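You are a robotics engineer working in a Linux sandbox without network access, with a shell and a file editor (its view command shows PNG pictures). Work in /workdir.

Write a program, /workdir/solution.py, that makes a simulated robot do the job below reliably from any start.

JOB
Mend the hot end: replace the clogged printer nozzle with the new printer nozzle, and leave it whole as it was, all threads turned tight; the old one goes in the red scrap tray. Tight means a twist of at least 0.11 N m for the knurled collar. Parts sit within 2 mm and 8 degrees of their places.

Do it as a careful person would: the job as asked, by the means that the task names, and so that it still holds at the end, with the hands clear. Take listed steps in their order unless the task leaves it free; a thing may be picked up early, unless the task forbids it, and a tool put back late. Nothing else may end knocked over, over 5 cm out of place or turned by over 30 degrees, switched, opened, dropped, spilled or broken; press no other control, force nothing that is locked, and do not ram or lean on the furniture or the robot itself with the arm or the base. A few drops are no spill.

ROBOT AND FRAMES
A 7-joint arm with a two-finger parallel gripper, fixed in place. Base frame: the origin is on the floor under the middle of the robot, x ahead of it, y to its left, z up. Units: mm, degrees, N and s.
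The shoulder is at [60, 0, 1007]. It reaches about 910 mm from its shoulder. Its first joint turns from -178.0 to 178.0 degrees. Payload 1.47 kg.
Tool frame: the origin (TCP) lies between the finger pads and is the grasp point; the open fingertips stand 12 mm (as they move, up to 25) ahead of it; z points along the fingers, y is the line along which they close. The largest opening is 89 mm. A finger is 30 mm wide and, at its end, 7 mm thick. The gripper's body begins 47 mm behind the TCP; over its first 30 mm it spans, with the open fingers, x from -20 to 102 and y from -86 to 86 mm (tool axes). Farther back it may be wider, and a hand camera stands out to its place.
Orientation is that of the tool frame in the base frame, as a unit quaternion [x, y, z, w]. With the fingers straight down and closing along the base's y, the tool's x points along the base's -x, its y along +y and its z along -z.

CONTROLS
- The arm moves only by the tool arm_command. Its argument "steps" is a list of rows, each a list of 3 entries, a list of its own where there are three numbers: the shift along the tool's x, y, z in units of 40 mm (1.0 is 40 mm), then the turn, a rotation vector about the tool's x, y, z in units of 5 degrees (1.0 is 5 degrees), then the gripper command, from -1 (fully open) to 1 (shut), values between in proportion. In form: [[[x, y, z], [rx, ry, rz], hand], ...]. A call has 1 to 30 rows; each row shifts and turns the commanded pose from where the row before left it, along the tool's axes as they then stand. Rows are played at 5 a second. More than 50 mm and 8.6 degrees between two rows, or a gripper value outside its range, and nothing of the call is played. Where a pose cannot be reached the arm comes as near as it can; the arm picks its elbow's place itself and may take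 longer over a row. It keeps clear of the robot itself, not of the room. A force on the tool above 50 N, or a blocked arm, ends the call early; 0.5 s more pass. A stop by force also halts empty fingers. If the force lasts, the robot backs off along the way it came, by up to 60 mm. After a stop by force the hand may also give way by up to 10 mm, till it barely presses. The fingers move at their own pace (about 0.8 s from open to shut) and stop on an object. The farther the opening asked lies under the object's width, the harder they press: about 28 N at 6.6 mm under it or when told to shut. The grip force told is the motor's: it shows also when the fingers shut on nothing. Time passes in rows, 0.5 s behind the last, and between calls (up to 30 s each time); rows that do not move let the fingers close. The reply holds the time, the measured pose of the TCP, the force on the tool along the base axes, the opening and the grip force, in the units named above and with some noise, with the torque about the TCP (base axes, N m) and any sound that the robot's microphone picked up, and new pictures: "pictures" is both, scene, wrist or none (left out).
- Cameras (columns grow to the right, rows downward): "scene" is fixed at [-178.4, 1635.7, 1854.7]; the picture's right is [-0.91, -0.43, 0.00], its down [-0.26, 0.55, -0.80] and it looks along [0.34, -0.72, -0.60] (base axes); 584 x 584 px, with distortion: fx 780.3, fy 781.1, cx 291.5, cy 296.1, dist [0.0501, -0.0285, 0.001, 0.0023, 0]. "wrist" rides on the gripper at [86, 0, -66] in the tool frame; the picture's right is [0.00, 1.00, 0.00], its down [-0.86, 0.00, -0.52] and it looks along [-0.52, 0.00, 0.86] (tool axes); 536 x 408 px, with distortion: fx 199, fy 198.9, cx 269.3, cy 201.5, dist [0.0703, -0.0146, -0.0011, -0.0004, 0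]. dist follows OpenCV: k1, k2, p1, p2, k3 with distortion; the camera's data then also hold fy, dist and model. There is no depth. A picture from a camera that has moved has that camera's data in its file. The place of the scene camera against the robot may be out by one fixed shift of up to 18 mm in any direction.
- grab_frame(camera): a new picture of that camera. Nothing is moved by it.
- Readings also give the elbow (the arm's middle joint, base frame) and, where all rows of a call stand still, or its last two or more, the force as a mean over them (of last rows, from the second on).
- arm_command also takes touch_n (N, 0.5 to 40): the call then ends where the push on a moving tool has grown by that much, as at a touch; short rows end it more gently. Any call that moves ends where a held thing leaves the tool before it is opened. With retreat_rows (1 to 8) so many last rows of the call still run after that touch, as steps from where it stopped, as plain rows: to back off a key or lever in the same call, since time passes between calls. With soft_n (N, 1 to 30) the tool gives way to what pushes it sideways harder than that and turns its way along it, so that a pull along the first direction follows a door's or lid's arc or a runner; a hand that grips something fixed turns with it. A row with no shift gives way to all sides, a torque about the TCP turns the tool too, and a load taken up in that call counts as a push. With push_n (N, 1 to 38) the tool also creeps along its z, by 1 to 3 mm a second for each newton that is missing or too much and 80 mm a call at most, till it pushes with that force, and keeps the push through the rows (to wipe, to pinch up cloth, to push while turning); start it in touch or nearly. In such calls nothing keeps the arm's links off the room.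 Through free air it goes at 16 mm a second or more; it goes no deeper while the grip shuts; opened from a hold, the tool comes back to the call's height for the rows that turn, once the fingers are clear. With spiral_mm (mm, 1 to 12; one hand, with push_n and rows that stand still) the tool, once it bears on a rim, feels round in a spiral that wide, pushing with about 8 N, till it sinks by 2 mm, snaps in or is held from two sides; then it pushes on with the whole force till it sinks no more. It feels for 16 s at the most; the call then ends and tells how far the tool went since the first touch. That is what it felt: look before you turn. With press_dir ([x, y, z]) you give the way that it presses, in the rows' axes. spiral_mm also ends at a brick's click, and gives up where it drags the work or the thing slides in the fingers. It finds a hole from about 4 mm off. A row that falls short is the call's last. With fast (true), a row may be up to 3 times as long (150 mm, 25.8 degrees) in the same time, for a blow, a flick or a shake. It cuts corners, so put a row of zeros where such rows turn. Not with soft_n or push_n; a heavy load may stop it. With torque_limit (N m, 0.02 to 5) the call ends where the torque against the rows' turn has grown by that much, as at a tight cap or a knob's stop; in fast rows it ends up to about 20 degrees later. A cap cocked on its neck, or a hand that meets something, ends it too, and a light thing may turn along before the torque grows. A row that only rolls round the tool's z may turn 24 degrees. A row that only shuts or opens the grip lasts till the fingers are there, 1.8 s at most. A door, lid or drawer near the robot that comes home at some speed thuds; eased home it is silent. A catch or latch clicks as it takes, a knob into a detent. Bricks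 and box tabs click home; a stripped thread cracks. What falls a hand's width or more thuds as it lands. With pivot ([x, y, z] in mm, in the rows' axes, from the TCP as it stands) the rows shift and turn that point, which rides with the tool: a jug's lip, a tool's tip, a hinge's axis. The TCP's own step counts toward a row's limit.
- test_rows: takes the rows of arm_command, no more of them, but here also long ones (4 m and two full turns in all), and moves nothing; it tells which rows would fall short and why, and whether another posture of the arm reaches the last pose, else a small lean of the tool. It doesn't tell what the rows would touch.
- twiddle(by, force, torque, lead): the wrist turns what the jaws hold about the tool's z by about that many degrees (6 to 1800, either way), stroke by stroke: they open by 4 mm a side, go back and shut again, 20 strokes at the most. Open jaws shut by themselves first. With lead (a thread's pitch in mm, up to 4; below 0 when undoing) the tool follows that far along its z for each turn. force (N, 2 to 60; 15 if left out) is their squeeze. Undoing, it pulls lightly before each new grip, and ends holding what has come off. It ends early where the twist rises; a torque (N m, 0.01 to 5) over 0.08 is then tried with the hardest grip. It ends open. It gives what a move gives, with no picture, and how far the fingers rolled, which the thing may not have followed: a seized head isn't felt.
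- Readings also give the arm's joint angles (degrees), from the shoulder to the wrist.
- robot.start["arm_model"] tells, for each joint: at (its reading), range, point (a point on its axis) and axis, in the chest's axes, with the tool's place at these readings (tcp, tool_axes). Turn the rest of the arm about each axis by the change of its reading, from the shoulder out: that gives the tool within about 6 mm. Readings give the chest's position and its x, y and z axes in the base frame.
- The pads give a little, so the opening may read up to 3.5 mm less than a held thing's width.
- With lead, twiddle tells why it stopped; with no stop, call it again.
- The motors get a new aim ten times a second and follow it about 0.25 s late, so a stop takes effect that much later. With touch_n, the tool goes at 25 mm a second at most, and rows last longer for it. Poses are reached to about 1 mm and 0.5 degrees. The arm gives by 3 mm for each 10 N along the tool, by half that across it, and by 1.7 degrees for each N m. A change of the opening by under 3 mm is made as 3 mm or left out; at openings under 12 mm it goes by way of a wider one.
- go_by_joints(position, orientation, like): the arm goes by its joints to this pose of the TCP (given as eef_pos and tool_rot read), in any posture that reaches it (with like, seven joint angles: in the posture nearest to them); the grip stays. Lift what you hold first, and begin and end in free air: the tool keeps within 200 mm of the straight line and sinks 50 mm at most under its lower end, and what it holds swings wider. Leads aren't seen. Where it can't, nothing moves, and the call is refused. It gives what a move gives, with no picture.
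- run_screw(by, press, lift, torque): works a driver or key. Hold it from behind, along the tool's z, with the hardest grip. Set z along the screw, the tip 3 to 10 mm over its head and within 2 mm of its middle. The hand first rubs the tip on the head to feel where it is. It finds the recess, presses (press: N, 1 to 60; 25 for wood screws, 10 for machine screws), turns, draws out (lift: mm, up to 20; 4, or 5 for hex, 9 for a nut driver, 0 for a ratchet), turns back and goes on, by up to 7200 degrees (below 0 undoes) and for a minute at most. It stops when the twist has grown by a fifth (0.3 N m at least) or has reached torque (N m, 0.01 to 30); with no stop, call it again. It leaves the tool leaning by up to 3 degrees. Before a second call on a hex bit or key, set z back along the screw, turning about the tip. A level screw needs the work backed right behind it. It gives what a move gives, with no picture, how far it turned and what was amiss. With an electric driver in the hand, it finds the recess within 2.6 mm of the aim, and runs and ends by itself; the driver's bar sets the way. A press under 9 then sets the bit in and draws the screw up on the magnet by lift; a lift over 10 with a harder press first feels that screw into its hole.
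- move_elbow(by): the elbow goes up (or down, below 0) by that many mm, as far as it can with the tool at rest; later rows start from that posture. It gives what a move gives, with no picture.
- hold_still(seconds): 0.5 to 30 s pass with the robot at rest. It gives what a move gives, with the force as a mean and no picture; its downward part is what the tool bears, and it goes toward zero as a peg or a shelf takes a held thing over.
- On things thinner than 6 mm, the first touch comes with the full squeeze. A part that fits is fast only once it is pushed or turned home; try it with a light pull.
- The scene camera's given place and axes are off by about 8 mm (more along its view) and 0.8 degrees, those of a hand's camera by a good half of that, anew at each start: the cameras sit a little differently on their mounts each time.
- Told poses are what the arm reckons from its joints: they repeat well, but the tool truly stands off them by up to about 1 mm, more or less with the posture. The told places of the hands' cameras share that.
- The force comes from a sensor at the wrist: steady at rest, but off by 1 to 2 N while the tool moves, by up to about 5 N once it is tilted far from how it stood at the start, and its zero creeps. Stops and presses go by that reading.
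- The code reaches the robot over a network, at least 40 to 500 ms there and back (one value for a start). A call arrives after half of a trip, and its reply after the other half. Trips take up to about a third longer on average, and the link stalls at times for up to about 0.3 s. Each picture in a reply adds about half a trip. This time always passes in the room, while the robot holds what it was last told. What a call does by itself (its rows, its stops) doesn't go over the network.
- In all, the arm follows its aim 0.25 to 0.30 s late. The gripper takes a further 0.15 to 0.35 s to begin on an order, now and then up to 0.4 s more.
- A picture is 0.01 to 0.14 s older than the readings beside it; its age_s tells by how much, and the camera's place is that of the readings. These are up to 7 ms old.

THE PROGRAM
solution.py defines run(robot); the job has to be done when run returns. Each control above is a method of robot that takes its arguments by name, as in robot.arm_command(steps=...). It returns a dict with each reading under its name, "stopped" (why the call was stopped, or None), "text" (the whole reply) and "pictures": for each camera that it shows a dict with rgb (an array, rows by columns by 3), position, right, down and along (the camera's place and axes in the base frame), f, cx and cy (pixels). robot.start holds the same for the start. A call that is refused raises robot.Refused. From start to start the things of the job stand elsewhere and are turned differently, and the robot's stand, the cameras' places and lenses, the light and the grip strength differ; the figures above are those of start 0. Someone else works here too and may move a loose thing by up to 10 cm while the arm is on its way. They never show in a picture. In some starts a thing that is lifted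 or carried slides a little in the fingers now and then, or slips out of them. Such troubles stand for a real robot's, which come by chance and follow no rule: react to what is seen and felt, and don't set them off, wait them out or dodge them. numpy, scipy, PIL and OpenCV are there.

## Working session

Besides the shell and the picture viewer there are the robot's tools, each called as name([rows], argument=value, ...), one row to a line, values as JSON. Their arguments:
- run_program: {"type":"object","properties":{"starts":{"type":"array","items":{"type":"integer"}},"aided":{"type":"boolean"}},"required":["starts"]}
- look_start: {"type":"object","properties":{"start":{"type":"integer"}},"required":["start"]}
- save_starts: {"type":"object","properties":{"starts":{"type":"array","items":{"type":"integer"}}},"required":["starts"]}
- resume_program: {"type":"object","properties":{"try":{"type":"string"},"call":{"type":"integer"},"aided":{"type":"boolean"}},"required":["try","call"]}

Start 0 reads:
time: 0.0
eef_pos: [153.5, 322.4, 1006.5]
tool_rot: [-0.001, 1.0, 0.0, 0.0]
ft_force: [0.1, 0.0, -0.1]
wrist_torque: [0.0, 0.01, 0.0]
finger_gap: 88.8
grasp_force: 0.0
joint angles: [74.5, -27.6, -0.6, 136.5, -0.3, 71.1, -106.0]
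elbow: [37.1, -86.2, 1291.0]
chest position: [-0.1, 0.1, 1007.1]
chest axes: [[1.0, 0.0, 0.0], [0.0, 1.0, 0.0], [0.0, 0.0, 1.0]]
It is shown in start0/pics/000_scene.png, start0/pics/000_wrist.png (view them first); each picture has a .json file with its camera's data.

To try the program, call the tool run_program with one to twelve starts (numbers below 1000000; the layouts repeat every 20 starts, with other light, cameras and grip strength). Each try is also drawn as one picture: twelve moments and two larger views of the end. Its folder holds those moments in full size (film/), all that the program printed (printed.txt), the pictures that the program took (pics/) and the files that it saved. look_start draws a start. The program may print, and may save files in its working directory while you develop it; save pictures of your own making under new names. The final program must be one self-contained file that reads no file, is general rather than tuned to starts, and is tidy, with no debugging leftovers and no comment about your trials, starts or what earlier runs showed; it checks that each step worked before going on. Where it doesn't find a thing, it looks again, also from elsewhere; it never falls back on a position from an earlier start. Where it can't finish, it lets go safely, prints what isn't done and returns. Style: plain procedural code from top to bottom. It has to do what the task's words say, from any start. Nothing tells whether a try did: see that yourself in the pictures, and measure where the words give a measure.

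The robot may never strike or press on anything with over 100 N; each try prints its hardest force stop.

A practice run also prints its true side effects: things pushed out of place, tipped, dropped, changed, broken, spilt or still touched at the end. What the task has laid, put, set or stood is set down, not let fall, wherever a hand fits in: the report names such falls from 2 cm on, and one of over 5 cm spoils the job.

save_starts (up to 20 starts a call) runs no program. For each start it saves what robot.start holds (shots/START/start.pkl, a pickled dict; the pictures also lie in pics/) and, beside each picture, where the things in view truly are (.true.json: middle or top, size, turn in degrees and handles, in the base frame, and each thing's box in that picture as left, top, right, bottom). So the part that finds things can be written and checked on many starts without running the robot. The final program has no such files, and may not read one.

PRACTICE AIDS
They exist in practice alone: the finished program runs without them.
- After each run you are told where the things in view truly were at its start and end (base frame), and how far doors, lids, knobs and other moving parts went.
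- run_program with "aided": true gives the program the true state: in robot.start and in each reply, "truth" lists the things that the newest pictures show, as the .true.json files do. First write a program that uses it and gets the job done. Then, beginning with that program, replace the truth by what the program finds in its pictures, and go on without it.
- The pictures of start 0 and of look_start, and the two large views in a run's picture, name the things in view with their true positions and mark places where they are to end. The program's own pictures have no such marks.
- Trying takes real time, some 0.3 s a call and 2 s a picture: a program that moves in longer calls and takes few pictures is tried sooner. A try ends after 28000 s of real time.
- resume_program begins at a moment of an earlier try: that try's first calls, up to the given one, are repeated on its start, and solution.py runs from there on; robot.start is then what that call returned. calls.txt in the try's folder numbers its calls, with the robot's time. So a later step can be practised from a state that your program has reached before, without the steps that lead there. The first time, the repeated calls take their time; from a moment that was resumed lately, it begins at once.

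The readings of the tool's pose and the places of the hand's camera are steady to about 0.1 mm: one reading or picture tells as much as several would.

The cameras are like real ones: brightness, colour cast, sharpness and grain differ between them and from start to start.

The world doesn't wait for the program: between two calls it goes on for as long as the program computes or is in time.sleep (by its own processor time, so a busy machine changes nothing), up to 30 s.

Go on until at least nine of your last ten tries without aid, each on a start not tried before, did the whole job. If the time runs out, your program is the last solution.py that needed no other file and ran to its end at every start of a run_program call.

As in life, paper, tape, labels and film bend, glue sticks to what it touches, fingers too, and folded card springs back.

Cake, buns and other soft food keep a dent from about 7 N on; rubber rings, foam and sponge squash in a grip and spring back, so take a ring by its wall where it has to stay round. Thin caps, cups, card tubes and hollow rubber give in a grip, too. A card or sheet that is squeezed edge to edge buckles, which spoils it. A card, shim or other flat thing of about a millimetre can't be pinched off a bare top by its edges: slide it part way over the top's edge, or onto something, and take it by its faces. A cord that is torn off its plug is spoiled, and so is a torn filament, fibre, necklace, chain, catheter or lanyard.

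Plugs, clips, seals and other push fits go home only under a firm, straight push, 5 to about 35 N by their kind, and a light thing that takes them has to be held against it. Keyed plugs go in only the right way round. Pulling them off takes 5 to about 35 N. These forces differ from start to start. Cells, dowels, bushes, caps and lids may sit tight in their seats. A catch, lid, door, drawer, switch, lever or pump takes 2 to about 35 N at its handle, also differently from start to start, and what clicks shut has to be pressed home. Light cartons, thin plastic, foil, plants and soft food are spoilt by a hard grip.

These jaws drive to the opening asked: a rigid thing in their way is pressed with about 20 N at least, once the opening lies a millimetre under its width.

```bash
cd /workdir; ls -laR . | head -50; cat start0/pics/*.json; nproc; free -g; python3 -c "import cv2, scipy, numpy; print(cv2.__version__, scipy.__version__, numpy.__version__)"
```

```text
.:
total 16
drwxr-xr-x  4 agent agent 4096 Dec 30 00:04 .
drwxr-xr-x 22 root  root  4096 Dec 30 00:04 ..
drwxr-xr-x  2 agent agent 4096 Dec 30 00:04 pics
drwxr-xr-x  3 agent agent 4096 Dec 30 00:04 start0

./pics:
total 8
drwxr-xr-x 2 agent agent 4096 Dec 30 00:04 .
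drwxr-xr-x 4 agent agent 4096 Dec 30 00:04 ..

./start0:
total 12
drwxr-xr-x 3 agent agent 4096 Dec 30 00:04 .
drwxr-xr-x 4 agent agent 4096 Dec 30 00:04 ..
drwxr-xr-x 2 agent agent 4096 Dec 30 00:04 pics

./start0/pics:
total 904
drwxr-xr-x 2 agent agent   4096 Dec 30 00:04 .
drwxr-xr-x 3 agent agent   4096 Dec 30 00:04 ..
-rw-r--r-- 1 agent agent    275 Jan  1  1970 000_scene.json
-rw-r--r-- 1 agent agent 571118 Jan  1  1970 000_scene.png
-rw-r--r-- 1 agent agent    272 Jan  1  1970 000_wrist.json
-rw-r--r-- 1 agent agent 333463 Jan  1  1970 000_wrist.png
{"position": [-178.4, 1635.7, 1854.7], "right": [-0.9051, -0.4251, 0.0], "down": [-0.2559, 0.545, -0.7985], "along": [0.3394, -0.7227, -0.6021], "f": 780.3, "cx": 291.5, "cy": 296.1, "fy": 781.1, "dist": [0.0501, -0.0285, 0.001, 0.0023, 0], "model": "radial", "age_s": 0.106}{"position": [66.6, 322.2, 1073.0], "right": [-0.0023, 1.0, -0.0016], "down": [0.8554, 0.0028, 0.518], "along": [0.518, -0.0003, -0.8554], "f": 199.0, "cx": 269.3, "cy": 201.5, "fy": 198.9, "dist": [0.0703, -0.0146, -0.0011, -0.0004, 0], "model": "radial", "age_s": 0.098}2
               total        used        free      shared  buff/cache   available
Mem:               3           0           3           0           0           3
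Swap:              0           0           0
4.12.0 1.16.1 2.3.5
```

View /workdir/start0/pics/000_scene.png

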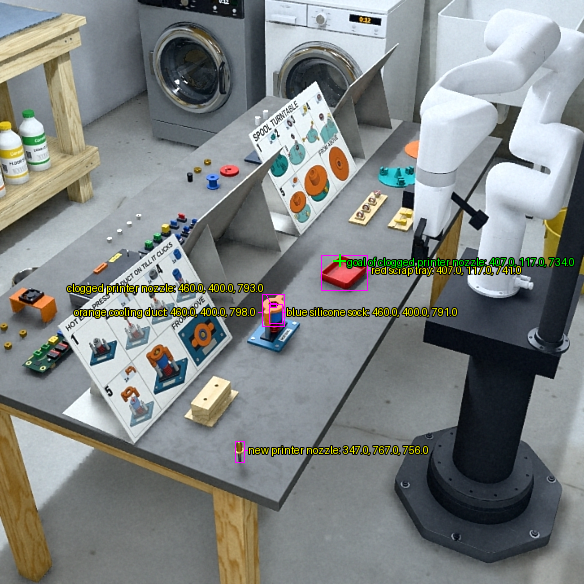

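View /workdir/start0/pics/000_wrist.png

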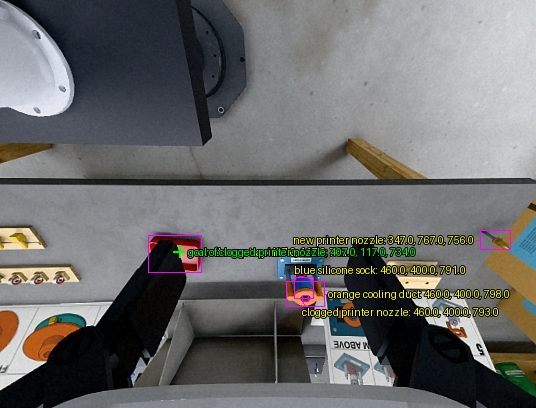

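save_starts(starts=[0,1,2,3,4,5,6,7,8,9,10,11,12,13,14,15,16,17,18,19])

```text
shots/0: start.pkl, pics/000_scene.true.json, pics/000_wrist.true.json
shots/1: start.pkl, pics/000_scene.true.json, pics/000_wrist.true.json
shots/2: start.pkl, pics/000_scene.true.json, pics/000_wrist.true.json
shots/3: start.pkl, pics/000_scene.true.json, pics/000_wrist.true.json
shots/4: start.pkl, pics/000_scene.true.json, pics/000_wrist.true.json
shots/5: start.pkl, pics/000_scene.true.json, pics/000_wrist.true.json
shots/6: start.pkl, pics/000_scene.true.json, pics/000_wrist.true.json
shots/7: start.pkl, pics/000_scene.true.json, pics/000_wrist.true.json
shots/8: start.pkl, pics/000_scene.true.json, pics/000_wrist.true.json
shots/9: start.pkl, pics/000_scene.true.json, pics/000_wrist.true.json
shots/10: start.pkl, pics/000_scene.true.json, pics/000_wrist.true.json
shots/11: start.pkl, pics/000_scene.true.json, pics/000_wrist.true.json
shots/12: start.pkl, pics/000_scene.true.json, pics/000_wrist.true.json
shots/13: start.pkl, pics/000_scene.true.json, pics/000_wrist.true.json
shots/14: start.pkl, pics/000_scene.true.json, pics/000_wrist.true.json
shots/15: start.pkl, pics/000_scene.true.json, pics/000_wrist.true.json
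shots/16: start.pkl, pics/000_scene.true.json, pics/000_wrist.true.json
shots/17: start.pkl, pics/000_scene.true.json, pics/000_wrist.true.json
shots/18: start.pkl, pics/000_scene.true.json, pics/000_wrist.true.json
shots/19: start.pkl, pics/000_scene.true.json, pics/000_wrist.true.json
```

look_start(start=1)

```text
time: 0.0
eef_pos: [104.7, 458.0, 1003.3]
tool_rot: [0.001, 1.0, 0.0, 0.0]
ft_force: [0.0, 0.0, 0.0]
wrist_torque: [0.0, 0.0, 0.0]
finger_gap: 88.8
grasp_force: 0.0
joint angles: [84.1, -3.0, 0.3, 114.4, 0.0, 68.7, -95.6]
elbow: [64.1, 36.9, 1302.1]
chest position: [-0.1, 0.1, 1007.1]
chest axes: [[1.0, 0.0, 0.0], [0.0, 1.0, 0.0], [0.0, 0.0, 1.0]]
pictures: runs/002_start1/pics/000_scene.png, runs/002_start1/pics/000_wrist.png
```

```bash
cd /workdir; ls -R shots/0; cat shots/0/pics/*.true.json; echo; python3 -c "
import pickle
d=pickle.load(open('shots/0/start.pkl','rb'))
for k,v in d.items():
    if k=='pictures':
        for c,p in v.items():
            print(c,{a:(b if a!='rgb' else b.shape) for a,b in p.items()})
    else: print(k,v)
"
```

```text
shots/0:
pics
start.pkl

shots/0/pics:
000_scene.json
000_scene.png
000_scene.true.json
000_wrist.json
000_wrist.png
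000_wrist.true.json
{"time_s": 0.0, "things": [{"name": "new printer nozzle", "centre": [347.0, 767.0, 756.0], "size": [16.0, 16.0, 53.0], "yaw": -55.0, "tilt": 0, "foot_top_z": [730.0, 783.0], "box": [235, 441, 244, 462]}, {"name": "blue silicone sock", "centre": [460.0, 400.0, 791.0], "size": [36.0, 36.0, 29.0], "yaw": -90.0, "tilt": 0, "foot_top_z": [776.0, 805.0], "box": [269, 304, 282, 323]}, {"name": "orange cooling duct", "centre": [460.0, 400.0, 798.0], "size": [77.0, 48.0, 35.0], "yaw": -90.0, "tilt": 0, "foot_top_z": [780.0, 815.0], "box": [262, 294, 284, 326]}, {"name": "clogged printer nozzle", "centre": [460.0, 400.0, 793.0], "size": [16.0, 16.0, 53.0], "yaw": -90.0, "tilt": 0, "foot_top_z": [766.0, 819.0], "box": [270, 303, 276, 307]}, {"name": "red scrap tray", "top": [407.0, 117.0, 734.0], "size": [94.0, 74.0], "yaw": -99.0}, {"name": "red scrap tray", "centre": [407.0, 117.0, 741.0], "size": [100.0, 80.0, 22.0], "yaw": -99.0, "tilt": 0, "foot_top_z": [730.0, 752.0], "box": [321, 255, 367, 290]}]}{"time_s": 0.0, "things": [{"name": "new printer nozzle", "centre": [347.0, 767.0, 756.0], "size": [16.0, 16.0, 53.0], "yaw": -55.0, "tilt": 0, "foot_top_z": [730.0, 783.0], "box": [480, 230, 510, 249]}, {"name": "blue silicone sock", "centre": [460.0, 400.0, 791.0], "size": [36.0, 36.0, 29.0], "yaw": -90.0, "tilt": 0, "foot_top_z": [776.0, 805.0], "box": [294, 277, 313, 298]}, {"name": "orange cooling duct", "centre": [460.0, 400.0, 798.0], "size": [77.0, 48.0, 35.0], "yaw": -90.0, "tilt": 0, "foot_top_z": [780.0, 815.0], "box": [286, 281, 324, 306]}, {"name": "clogged printer nozzle", "centre": [460.0, 400.0, 793.0], "size": [16.0, 16.0, 53.0], "yaw": -90.0, "tilt": 0, "foot_top_z": [766.0, 819.0], "box": [302, 295, 308, 301]}, {"name": "red scrap tray", "top":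 [407.0, 117.0, 734.0], "size": [94.0, 74.0], "yaw": -99.0}, {"name": "red scrap tray", "centre": [407.0, 117.0, 741.0], "size": [100.0, 80.0, 22.0], "yaw": -99.0, "tilt": 0, "foot_top_z": [730.0, 752.0], "box": [148, 235, 201, 272]}]}
stopped None
text time: 0.0
eef_pos: [153.5, 322.4, 1006.5]
tool_rot: [-0.001, 1.0, 0.0, 0.0]
ft_force: [0.1, 0.0, -0.1]
wrist_torque: [0.0, 0.01, 0.0]
finger_gap: 88.8
grasp_force: 0.0
joint angles: [74.5, -27.6, -0.6, 136.5, -0.3, 71.1, -106.0]
elbow: [37.1, -86.2, 1291.0]
chest position: [-0.1, 0.1, 1007.1]
chest axes: [[1.0, 0.0, 0.0], [0.0, 1.0, 0.0], [0.0, 0.0, 1.0]]
time 0.0
eef_pos [153.5, 322.4, 1006.5]
tool_rot [-0.001, 1.0, 0.0, 0.0]
ft_force [0.1, 0.0, -0.1]
wrist_torque [0.0, 0.01, 0.0]
finger_gap 88.8
grasp_force 0.0
joint angles [74.5, -27.6, -0.6, 136.5, -0.3, 71.1, -106.0]
elbow [37.1, -86.2, 1291.0]
chest position [-0.1, 0.1, 1007.1]
chest axes [[1.0, 0.0, 0.0], [0.0, 1.0, 0.0], [0.0, 0.0, 1.0]]
scene {'position': array([-178.4, 1635.7, 1854.7]), 'right': array([-0.9051, -0.4251,  0.    ]), 'down': array([-0.2559,  0.545 , -0.7985]), 'along': array([ 0.3394, -0.7227, -0.6021]), 'f': 780.3, 'cx': 291.5, 'cy': 296.1, 'fy': 781.1, 'dist': array([ 0.0501, -0.0285,  0.001 ,  0.0023,  0.    ]), 'model': 'radial', 'age_s': 0.106, 'rgb': (584, 584, 3)}
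wrist {'position': array([  66.6,  322.2, 1073. ]), 'right': array([-0.0023,  1.    , -0.0016]), 'down': array([0.8554, 0.0028, 0.518 ]), 'along': array([ 5.180e-01, -3.000e-04, -8.554e-01]), 'f': 199.0, 'cx': 269.3, 'cy': 201.5, 'fy': 198.9, 'dist': array([ 0.0703, -0.0146, -0.0011, -0.0004,  0.    ]), 'model': 'radial', 'age_s': 0.098, 'rgb': (408, 536, 3)}
arm_model {'at': [74.53, -27.61, -0.58, 136.53, -0.34, 71.11, -106.0], 'range': [[-175.0, 175.0], [-116.0, 118.0], [-175.0, 175.0], [-3.0, 181.0], [-175.0, 175.0], [-95.0, 178.0], [-175.0, 175.0]], 'point': [[60.0, 0.0, 0.0], [60.0, 0.0, 0.0], [23.8, -130.9, 259.6], [36.7, -86.2, 284.0], [132.7, 249.5, 246.2], [132.7, 249.5, 246.2], [153.5, 322.5, 149.2]], 'axis': [[0.0, 0.0, 1.0], [-0.9638, 0.2667, 0.0], [-0.1236, -0.4466, 0.8861], [-0.9613, 0.2754, 0.0047], [0.259, 0.9098, -0.3243], [-0.9619, 0.2735, -0.001], [0.0007, -0.0008, -1.0]], 'slides': [False, False, False, False, False, False, False], 'tcp': [153.6, 322.4, -0.6], 'tool_axes': [[-1.0, -0.0022, -0.0007], [-0.0022, 1.0, -0.0008], [0.0007, -0.0008, -1.0]]}
```

View /workdir/runs/002_start1/pics/000_scene.png

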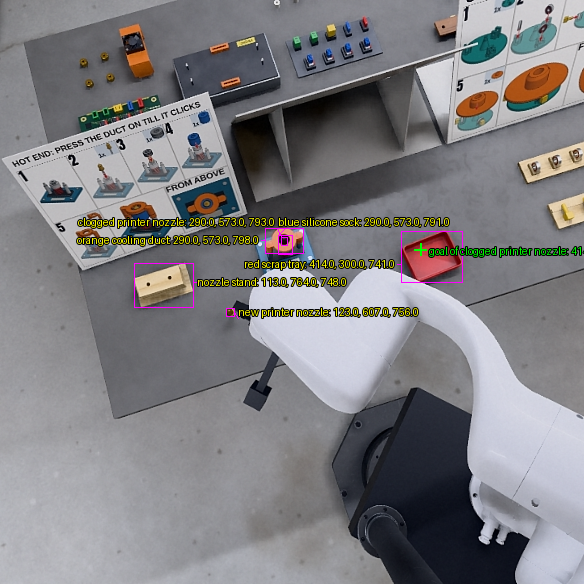

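View /workdir/runs/002_start1/pics/000_wrist.png

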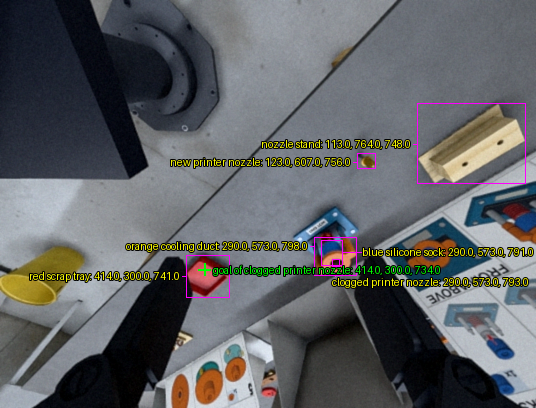

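```bash
cd /workdir; mkdir -p dev; cat > dev/overview.py <<'E'
import pickle, json, numpy as np, cv2
S=[];W=[]
for i in range(20):
    d=pickle.load(open(f'shots/{i}/start.pkl','rb'))
    s=d['pictures']['scene']; w=d['pictures']['wrist']
    print(i,d['eef_pos'],d['tool_rot'],d['joint angles'],'scene',s['position'],s['f'],s['rgb'].shape,'wrist',w['f'],w['rgb'].shape, d['chest position'])
    th={}
    for c in('scene','wrist'):
        for t in json.load(open(f'shots/{i}/pics/000_{c}.true.json'))['things']:
            if 'centre' in t: th.setdefault(t['name'],[t,''])[1]+=c[0]
    for n,(t,c) in th.items(): print('     ',n,c,t['centre'],t['size'],t['yaw'],t['tilt'],t['foot_top_z'])
    S.append(cv2.resize(s['rgb'],(584,584)));W.append(cv2.resize(w['rgb'],(536,408)))
for k in range(0,20,6):
    ims=S[k:k+6]
    while len(ims)<6: ims.append(np.zeros_like(S[0]))
    cv2.imwrite(f'dev/sc{k}.png',np.vstack([np.hstack(ims[:3]),np.hstack(ims[3:])])[:,:,::-1])
for k in range(0,20,9):
    ims=W[k:k+9]
    while len(ims)<9: ims.append(np.zeros_like(W[0]))
    cv2.imwrite(f'dev/wr{k}.png',np.vstack([np.hstack(ims[:3]),np.hstack(ims[3:6]),np.hstack(ims[6:])])[:,:,::-1])
E
python3 dev/overview.py
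```

```text
0 [153.5, 322.4, 1006.5] [-0.001, 1.0, 0.0, 0.0] [74.5, -27.6, -0.6, 136.5, -0.3, 71.1, -106.0] scene [-178.4 1635.7 1854.7] 780.3 (584, 584, 3) wrist 199.0 (408, 536, 3) [-0.1, 0.1, 1007.1]
      new printer nozzle sw [347.0, 767.0, 756.0] [16.0, 16.0, 53.0] -55.0 0 [730.0, 783.0]
      blue silicone sock sw [460.0, 400.0, 791.0] [36.0, 36.0, 29.0] -90.0 0 [776.0, 805.0]
      orange cooling duct sw [460.0, 400.0, 798.0] [77.0, 48.0, 35.0] -90.0 0 [780.0, 815.0]
      clogged printer nozzle sw [460.0, 400.0, 793.0] [16.0, 16.0, 53.0] -90.0 0 [766.0, 819.0]
      red scrap tray sw [407.0, 117.0, 741.0] [100.0, 80.0, 22.0] -99.0 0 [730.0, 752.0]
1 [104.7, 458.0, 1003.3] [0.001, 1.0, 0.0, 0.0] [84.1, -3.0, 0.3, 114.4, 0.0, 68.7, -95.6] scene [  21.5  397.5 1758.1] 503.3 (584, 584, 3) wrist 199.0 (408, 536, 3) [-0.1, 0.1, 1007.1]
      new printer nozzle sw [123.0, 607.0, 756.0] [16.0, 16.0, 53.0] -60.0 0 [730.0, 783.0]
      blue silicone sock sw [290.0, 573.0, 791.0] [36.0, 36.0, 29.0] -45.0 0 [776.0, 805.0]
      orange cooling duct sw [290.0, 573.0, 798.0] [77.0, 48.0, 35.0] -45.0 0 [780.0, 815.0]
      clogged printer nozzle sw [290.0, 573.0, 793.0] [16.0, 16.0, 53.0] -45.0 0 [766.0, 819.0]
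      nozzle stand sw [113.0, 764.0, 748.0] [110.0, 64.0, 36.0] -45.0 0 [730.0, 766.0]
      red scrap tray sw [414.0, 300.0, 741.0] [100.0, 80.0, 22.0] -41.0 0 [730.0, 752.0]
2 [227.8, 428.8, 1076.7] [0.001, 1.0, 0.0, 0.0] [68.2, -3.7, 0.4, 103.0, 0.0, 80.6, -111.3] scene [-287.5  567.1 1723.5] 510.0 (584, 584, 3) wrist 199.0 (408, 536, 3) [0.0, 0.0, 1007.1]
      new printer nozzle sw [36.0, 774.0, 756.0] [16.0, 16.0, 53.0] -121.0 0 [730.0, 783.0]
      blue silicone sock sw [43.0, 679.0, 791.0] [36.0, 36.0, 29.0] -45.0 0 [776.0, 805.0]
      orange cooling duct sw [43.0, 679.0, 798.0] [77.0, 48.0, 35.0] -45.0 0 [780.0, 815.0]
      clogged printer nozzle sw [43.0, 679.0, 793.0] [16.0, 16.0, 53.0] -45.0 0 [766.0, 819.0]
      red scrap tray sw [214.0, 480.0, 741.0] [100.0, 80.0, 22.0] -43.0 0 [730.0, 752.0]
      control unit leaflet sw [330.0, 704.0, 863.0] [420.0, 193.0, 265.0] 135.0 0 [730.0, 995.0]
      skate bearing ssww [440.0, 295.0, 750.0] [22.0, 22.0, 7.0] -101.0 90 [739.0, 761.0]
      yellow axle pin sw [378.0, 203.0, 745.0] [14.0, 14.0, 35.0] -45.0 90 [738.0, 752.0]
3 [306.7, 311.6, 1042.8] [0.001, 1.0, 0.001, 0.0] [50.7, -15.9, 0.9, 120.9, 0.3, 74.9, -128.5] scene [ 204.7  531.4 1733.5] 505.2 (584, 584, 3) wrist 199.0 (408, 536, 3) [-0.0, 0.1, 1007.0]
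      new printer nozzle sw [506.0, 177.0, 756.0] [16.0, 16.0, 53.0] 8.0 0 [730.0, 783.0]
      blue silicone sock sw [460.0, 300.0, 791.0] [36.0, 36.0, 29.0] -90.0 0 [776.0, 805.0]
      orange cooling duct sw [460.0, 300.0, 798.0] [77.0, 48.0, 35.0] -90.0 0 [780.0, 815.0]
      clogged printer nozzle sw [460.0, 300.0, 793.0] [16.0, 16.0, 53.0] -90.0 0 [766.0, 819.0]
      red scrap tray sw [351.0, 134.0, 741.0] [100.0, 80.0, 22.0] -126.0 0 [730.0, 752.0]
      nozzle stand sw [470.0, 560.0, 748.0] [110.0, 64.0, 36.0] -90.0 0 [730.0, 766.0]
4 [527.9, -79.2, 1019.8] [0.0, 1.0, 0.0, 0.0] [-112.7, -46.9, 75.9, 105.6, 45.1, 89.2, 136.4] scene [  92.4  727.6 1628.6] 579.4 (584, 584, 3) wrist 199.0 (408, 536, 3) [0.0, -0.0, 1006.9]
      new printer nozzle sw [488.0, 504.0, 756.0] [16.0, 16.0, 53.0] 48.0 0 [730.0, 783.0]
      blue silicone sock sw [560.0, 350.0, 791.0] [36.0, 36.0, 29.0] -90.0 0 [776.0, 805.0]
      orange cooling duct sw [560.0, 350.0, 798.0] [77.0, 48.0, 35.0] -90.0 0 [780.0, 815.0]
      clogged printer nozzle sw [560.0, 350.0, 793.0] [16.0, 16.0, 53.0] -90.0 0 [766.0, 819.0]
      skate bearing sssswwww [570.0, -202.0, 750.0] [22.0, 22.0, 7.0] -146.0 90 [739.0, 761.0]
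      yellow axle pin ssswww [461.0, -224.0, 745.0] [14.0, 14.0, 35.0] -90.0 90 [738.0, 752.0]
      bearing stand sw [570.0, -270.0, 741.0] [180.0, 50.0, 23.0] -90.0 0 [730.0, 753.0]
      pin board sw [460.0, -270.0, 736.0] [140.0, 56.0, 11.0] -90.0 0 [730.0, 741.0]
      red scrap tray sw [571.0, 141.0, 741.0] [100.0, 80.0, 22.0] -112.0 0 [730.0, 752.0]
      turntable leaflet sw [779.0, -265.0, 863.0] [420.0, 193.0, 265.0] -90.0 0 [730.0, 995.0]
5 [144.0, 486.2, 1035.6] [0.0, 1.0, 0.0, 0.0] [78.5, 2.7, 1.8, 102.4, -0.1, 74.8, -99.7] scene [ 303.   251.6 1697.6] 564.3 (584, 584, 3) wrist 199.0 (408, 536, 3) [-0.1, -0.0, 1007.2]
      new printer nozzle sw [576.0, 496.0, 756.0] [16.0, 16.0, 53.0] 75.0 0 [730.0, 783.0]
      blue silicone sock sw [573.0, 361.0, 791.0] [36.0, 36.0, 29.0] -45.0 0 [776.0, 805.0]
      orange cooling duct sw [573.0, 361.0, 798.0] [77.0, 48.0, 35.0] -45.0 0 [780.0, 815.0]
      clogged printer nozzle sw [573.0, 361.0, 793.0] [16.0, 16.0, 53.0] -45.0 0 [766.0, 819.0]
      nozzle stand sw [396.0, 551.0, 748.0] [110.0, 64.0, 36.0] -45.0 0 [730.0, 766.0]
6 [195.1, 393.0, 1011.3] [0.0, 1.0, 0.001, 0.001] [70.7, -11.9, 0.3, 122.3, 0.0, 69.5, -109.0] scene [-389.5 1042.  1688.1] 686.1 (584, 584, 3) wrist 199.0 (408, 536, 3) [-0.1, -0.0, 1006.8]
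      new printer nozzle sw [286.0, 481.0, 756.0] [16.0, 16.0, 53.0] -85.0 0 [730.0, 783.0]
      blue silicone sock sw [410.0, 350.0, 791.0] [36.0, 36.0, 29.0] -90.0 0 [776.0, 805.0]
      orange cooling duct sw [410.0, 350.0, 798.0] [77.0, 48.0, 35.0] -90.0 0 [780.0, 815.0]
      clogged printer nozzle sw [410.0, 350.0, 793.0] [16.0, 16.0, 53.0] -90.0 0 [766.0, 819.0]
      red scrap tray sw [280.0, 103.0, 741.0] [100.0, 80.0, 22.0] -101.0 0 [730.0, 752.0]
      nozzle stand sw [420.0, 610.0, 748.0] [110.0, 64.0, 36.0] -90.0 0 [730.0, 766.0]
7 [231.6, 355.5, 1071.6] [0.0, 1.0, -0.001, 0.0] [63.2, -16.3, 0.9, 116.5, 0.2, 79.9, -116.0] scene [ 161.8  513.9 1698.2] 643.7 (584, 584, 3) wrist 199.0 (408, 536, 3) [-0.0, -0.1, 1007.1]
      new printer nozzle sw [423.0, 384.0, 756.0] [16.0, 16.0, 53.0] -67.0 0 [730.0, 783.0]
      blue silicone sock sw [460.0, 300.0, 791.0] [36.0, 36.0, 29.0] -90.0 0 [776.0, 805.0]
      orange cooling duct sw [460.0, 300.0, 798.0] [77.0, 48.0, 35.0] -90.0 0 [780.0, 815.0]
      clogged printer nozzle sw [460.0, 300.0, 793.0] [16.0, 16.0, 53.0] -90.0 0 [766.0, 819.0]
8 [357.0, 94.9, 1089.5] [0.0, 1.0, 0.0, 0.0] [61.9, -39.1, -29.7, 125.3, -18.2, 89.9, -141.9] scene [ 148.1  546.9 1706. ] 545.9 (584, 584, 3) wrist 199.0 (408, 536, 3) [-0.0, 0.1, 1007.1]
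      new printer nozzle sw [530.0, 652.0, 756.0] [16.0, 16.0, 53.0] 96.0 0 [730.0, 783.0]
      blue silicone sock sw [460.0, 400.0, 791.0] [36.0, 36.0, 29.0] -90.0 0 [776.0, 805.0]
      orange cooling duct sw [460.0, 400.0, 798.0] [77.0, 48.0, 35.0] -90.0 0 [780.0, 815.0]
      clogged printer nozzle sw [460.0, 400.0, 793.0] [16.0, 16.0, 53.0] -90.0 0 [766.0, 819.0]
      red scrap tray sw [502.0, 152.0, 741.0] [100.0, 80.0, 22.0] -70.0 0 [730.0, 752.0]
      skate bearing sw [470.0, -152.0, 750.0] [22.0, 22.0, 7.0] -146.0 90 [739.0, 761.0]
      yellow axle pin sw [361.0, -174.0, 745.0] [14.0, 14.0, 35.0] -90.0 90 [738.0, 752.0]
9 [399.5, 233.9, 1046.7] [0.0, 1.0, 0.002, -0.001] [49.2, -13.4, -13.1, 117.5, -2.9, 75.5, -142.9] scene [-271.7  447.4 1760.7] 531.0 (584, 584, 3) wrist 199.0 (408, 536, 3) [0.2, 0.1, 1007.0]
      new printer nozzle sw [78.0, 427.0, 756.0] [16.0, 16.0, 53.0] -32.0 0 [730.0, 783.0]
      blue silicone sock sw [149.0, 573.0, 791.0] [36.0, 36.0, 29.0] -45.0 0 [776.0, 805.0]
      orange cooling duct sw [149.0, 573.0, 798.0] [77.0, 48.0, 35.0] -45.0 0 [780.0, 815.0]
      clogged printer nozzle sw [149.0, 573.0, 793.0] [16.0, 16.0, 53.0] -45.0 0 [766.0, 819.0]
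      skate bearing sssswwww [546.0, 189.0, 750.0] [22.0, 22.0, 7.0] -101.0 90 [739.0, 761.0]
      yellow axle pin ssswww [484.0, 96.0, 745.0] [14.0, 14.0, 35.0] -45.0 90 [738.0, 752.0]
      red scrap tray sw [254.0, 327.0, 741.0] [100.0, 80.0, 22.0] -17.0 0 [730.0, 752.0]
      pin board sw [516.0, 64.0, 736.0] [140.0, 56.0, 11.0] -45.0 0 [730.0, 741.0]
      bearing stand sw [594.0, 141.0, 741.0] [180.0, 50.0, 23.0] -45.0 0 [730.0, 753.0]
      turntable leaflet sw [738.0, 292.0, 863.0] [420.0, 193.0, 265.0] -45.0 0 [730.0, 995.0]
10 [477.4, 239.2, 998.8] [0.0, 1.0, -0.001, 0.001] [21.5, 1.1, 8.5, 110.5, -0.3, 68.5, -150.0] scene [  40.4  254.6 1738.6] 542.6 (584, 584, 3) wrist 199.0 (408, 536, 3) [-0.2, 0.0, 1007.0]
      new printer nozzle sw [200.0, 512.0, 756.0] [16.0, 16.0, 53.0] -167.0 0 [730.0, 783.0]
      blue silicone sock sw [290.0, 431.0, 791.0] [36.0, 36.0, 29.0] -45.0 0 [776.0, 805.0]
      orange cooling duct sw [290.0, 431.0, 798.0] [77.0, 48.0, 35.0] -45.0 0 [780.0, 815.0]
      clogged printer nozzle sw [290.0, 431.0, 793.0] [16.0, 16.0, 53.0] -45.0 0 [766.0, 819.0]
      red scrap tray sw [449.0, 215.0, 741.0] [100.0, 80.0, 22.0] -36.0 0 [730.0, 752.0]
      control unit leaflet sw [577.0, 457.0, 863.0] [420.0, 193.0, 265.0] 135.0 0 [730.0, 995.0]
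      skate bearing sw [687.0, 48.0, 750.0] [22.0, 22.0, 7.0] -101.0 90 [739.0, 761.0]
      yellow axle pin ssww [625.0, -45.0, 745.0] [14.0, 14.0, 35.0] -45.0 90 [738.0, 752.0]
      bearing stand sw [735.0, 0.0, 741.0] [180.0, 50.0, 23.0] -45.0 0 [730.0, 753.0]
      turntable leaflet sw [879.0, 151.0, 863.0] [420.0, 193.0, 265.0] -45.0 0 [730.0, 995.0]
11 [124.1, 386.1, 1067.6] [0.0, 1.0, 0.001, 0.0] [79.9, -17.1, 0.6, 117.9, 0.2, 79.1, -99.6] scene [ 183.9  556.7 1732.4] 632.1 (584, 584, 3) wrist 199.0 (408, 536, 3) [0.1, -0.1, 1006.9]
      new printer nozzle sw [499.0, 439.0, 756.0] [16.0, 16.0, 53.0] 0.0 0 [730.0, 783.0]
      blue silicone sock sw [460.0, 350.0, 791.0] [36.0, 36.0, 29.0] -90.0 0 [776.0, 805.0]
      orange cooling duct sw [460.0, 350.0, 798.0] [77.0, 48.0, 35.0] -90.0 0 [780.0, 815.0]
      clogged printer nozzle sw [460.0, 350.0, 793.0] [16.0, 16.0, 53.0] -90.0 0 [766.0, 819.0]
12 [96.5, 345.3, 1099.7] [-0.001, 1.0, 0.0, 0.0] [83.4, -25.0, 0.4, 119.3, 0.2, 85.7, -96.3] scene [-111.   164.4 2076.5] 693.8 (584, 584, 3) wrist 199.0 (408, 536, 3) [0.0, 0.0, 1006.9]
      new printer nozzle sw [10.0, 548.0, 756.0] [16.0, 16.0, 53.0] -146.0 0 [730.0, 783.0]
      blue silicone sock sw [150.0, 560.0, 791.0] [36.0, 36.0, 29.0] 0.0 0 [776.0, 805.0]
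      orange cooling duct sw [150.0, 560.0, 798.0] [77.0, 48.0, 35.0] 0.0 0 [780.0, 815.0]
      clogged printer nozzle sw [150.0, 560.0, 793.0] [16.0, 16.0, 53.0] 0.0 0 [766.0, 819.0]
13 [393.8, 360.7, 1051.9] [0.0, 1.0, 0.0, 0.0] [46.9, 2.3, 0.3, 100.3, 0.0, 77.4, -132.7] scene [  27.5  358.3 1704. ] 591.4 (584, 584, 3) wrist 199.0 (408, 536, 3) [0.1, 0.0, 1006.8]
      new printer nozzle sw [177.0, 678.0, 756.0] [16.0, 16.0, 53.0] 14.0 0 [730.0, 783.0]
      blue silicone sock sw [290.0, 573.0, 791.0] [36.0, 36.0, 29.0] -45.0 0 [776.0, 805.0]
      orange cooling duct sw [290.0, 573.0, 798.0] [77.0, 48.0, 35.0] -45.0 0 [780.0, 815.0]
      clogged printer nozzle sw [290.0, 573.0, 793.0] [16.0, 16.0, 53.0] -45.0 0 [766.0, 819.0]
      red scrap tray sw [449.0, 390.0, 741.0] [100.0, 80.0, 22.0] -37.0 0 [730.0, 752.0]
      control unit leaflet sw [577.0, 598.0, 863.0] [420.0, 193.0, 265.0] 135.0 0 [730.0, 995.0]
14 [236.1, -276.9, 1066.2] [0.001, 1.0, 0.001, 0.0] [-55.4, -29.4, -1.7, 128.0, -0.8, 81.4, 123.3] scene [ 247.5 -167.  1759.9] 652.0 (584, 584, 3) wrist 199.0 (408, 536, 3) [0.1, 0.0, 1007.0]
      new printer nozzle sw [532.0, -394.0, 756.0] [16.0, 16.0, 53.0] 125.0 0 [730.0, 783.0]
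      blue silicone sock sw [350.0, -460.0, 791.0] [36.0, 36.0, 29.0] -180.0 0 [776.0, 805.0]
      orange cooling duct sw [350.0, -460.0, 798.0] [77.0, 48.0, 35.0] -180.0 0 [780.0, 815.0]
      clogged printer nozzle sw [350.0, -460.0, 793.0] [16.0, 16.0, 53.0] -180.0 0 [766.0, 819.0]
      red scrap tray sw [49.0, -423.0, 741.0] [100.0, 80.0, 22.0] -169.0 0 [730.0, 752.0]
15 [331.2, -360.5, 1043.0] [0.0, 1.0, 0.0, 0.0] [-51.9, -5.5, -1.1, 110.5, -0.1, 75.0, 127.0] scene [ 569.3 -215.5 1741.5] 519.8 (584, 584, 3) wrist 199.0 (408, 536, 3) [0.0, 0.0, 1007.0]
      new printer nozzle sw [439.0, -358.0, 756.0] [16.0, 16.0, 53.0] 113.0 0 [730.0, 783.0]
      blue silicone sock sw [350.0, -460.0, 791.0] [36.0, 36.0, 29.0] -180.0 0 [776.0, 805.0]
      orange cooling duct sw [350.0, -460.0, 798.0] [77.0, 48.0, 35.0] -180.0 0 [780.0, 815.0]
      clogged printer nozzle sw [350.0, -460.0, 793.0] [16.0, 16.0, 53.0] -180.0 0 [766.0, 819.0]
      red scrap tray sw [152.0, -404.0, 741.0] [100.0, 80.0, 22.0] 160.0 0 [730.0, 752.0]
      nozzle stand sw [610.0, -470.0, 748.0] [110.0, 64.0, 36.0] -180.0 0 [730.0, 766.0]
      control unit leaflet sw [165.0, -681.0, 863.0] [420.0, 193.0, 265.0] 0.0 0 [730.0, 995.0]
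16 [360.2, 290.7, 1090.7] [0.0, 1.0, 0.001, 0.001] [41.4, -11.7, 2.4, 109.1, 0.5, 82.5, -136.4] scene [  85.3  559.9 1752.8] 649.1 (584, 584, 3) wrist 199.0 (408, 536, 3) [0.1, -0.2, 1007.0]
      new printer nozzle sw [251.0, 478.0, 756.0] [16.0, 16.0, 53.0] -169.0 0 [730.0, 783.0]
      blue silicone sock sw [410.0, 500.0, 791.0] [36.0, 36.0, 29.0] -90.0 0 [776.0, 805.0]
      orange cooling duct sw [410.0, 500.0, 798.0] [77.0, 48.0, 35.0] -90.0 0 [780.0, 815.0]
      clogged printer nozzle sw [410.0, 500.0, 793.0] [16.0, 16.0, 53.0] -90.0 0 [766.0, 819.0]
      red scrap tray sw [308.0, 294.0, 741.0] [100.0, 80.0, 22.0] -120.0 0 [730.0, 752.0]
      control unit leaflet sw [631.0, 315.0, 863.0] [420.0, 193.0, 265.0] 90.0 0 [730.0, 995.0]
17 [491.4, -73.7, 1026.8] [0.0, 1.0, -0.001, -0.001] [82.5, -43.1, -69.1, 112.8, -39.8, 86.8, -157.1] scene [ 696.4  -37.6 2065.3] 780.3 (584, 584, 3) wrist 199.0 (408, 536, 3) [-0.2, -0.2, 1007.0]
      new printer nozzle sw [458.0, -423.0, 756.0] [16.0, 16.0, 53.0] -32.0 0 [730.0, 783.0]
      blue silicone sock sw [350.0, -460.0, 791.0] [36.0, 36.0, 29.0] 180.0 0 [776.0, 805.0]
      orange cooling duct sw [350.0, -460.0, 798.0] [77.0, 48.0, 35.0] 180.0 0 [780.0, 815.0]
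      clogged printer nozzle sw [350.0, -460.0, 793.0] [16.0, 16.0, 53.0] 180.0 0 [766.0, 819.0]
18 [355.5, 229.4, 1095.2] [-0.001, 1.0, -0.001, 0.0] [49.7, -20.2, -9.5, 115.8, -3.4, 84.2, -139.0] scene [ 463.3  179.7 1755.1] 608.6 (584, 584, 3) wrist 199.0 (408, 536, 3) [-0.1, -0.1, 1007.0]
      new printer nozzle sw [599.0, -28.0, 756.0] [16.0, 16.0, 53.0] -157.0 0 [730.0, 783.0]
      blue silicone sock sw [608.0, -113.0, 791.0] [36.0, 36.0, 29.0] -135.0 0 [776.0, 805.0]
      orange cooling duct sw [608.0, -113.0, 798.0] [77.0, 48.0, 35.0] -135.0 0 [780.0, 815.0]
      clogged printer nozzle sw [608.0, -113.0, 793.0] [16.0, 16.0, 53.0] -135.0 0 [766.0, 819.0]
19 [451.8, 162.5, 1047.4] [0.0, 1.0, 0.0, 0.0] [95.1, -25.7, -60.0, 114.2, -22.4, 80.2, -138.2] scene [   6.4  453.7 1732. ] 515.9 (584, 584, 3) wrist 199.0 (408, 536, 3) [0.0, 0.0, 1007.0]
      new printer nozzle sw [493.0, 293.0, 756.0] [16.0, 16.0, 53.0] 12.0 0 [730.0, 783.0]
      blue silicone sock sw [410.0, 400.0, 791.0] [36.0, 36.0, 29.0] -90.0 0 [776.0, 805.0]
      orange cooling duct sw [410.0, 400.0, 798.0] [77.0, 48.0, 35.0] -90.0 0 [780.0, 815.0]
      clogged printer nozzle sw [410.0, 400.0, 793.0] [16.0, 16.0, 53.0] -90.0 0 [766.0, 819.0]
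      control unit leaflet sw [631.0, 215.0, 863.0] [420.0, 193.0, 265.0] 90.0 0 [730.0, 995.0]
      red scrap tray sw [338.0, 90.0, 741.0] [100.0, 80.0, 22.0] -118.0 0 [730.0, 752.0]
      skate bearing sw [420.0, -152.0, 750.0] [22.0, 22.0, 7.0] -146.0 90 [739.0, 761.0]
```

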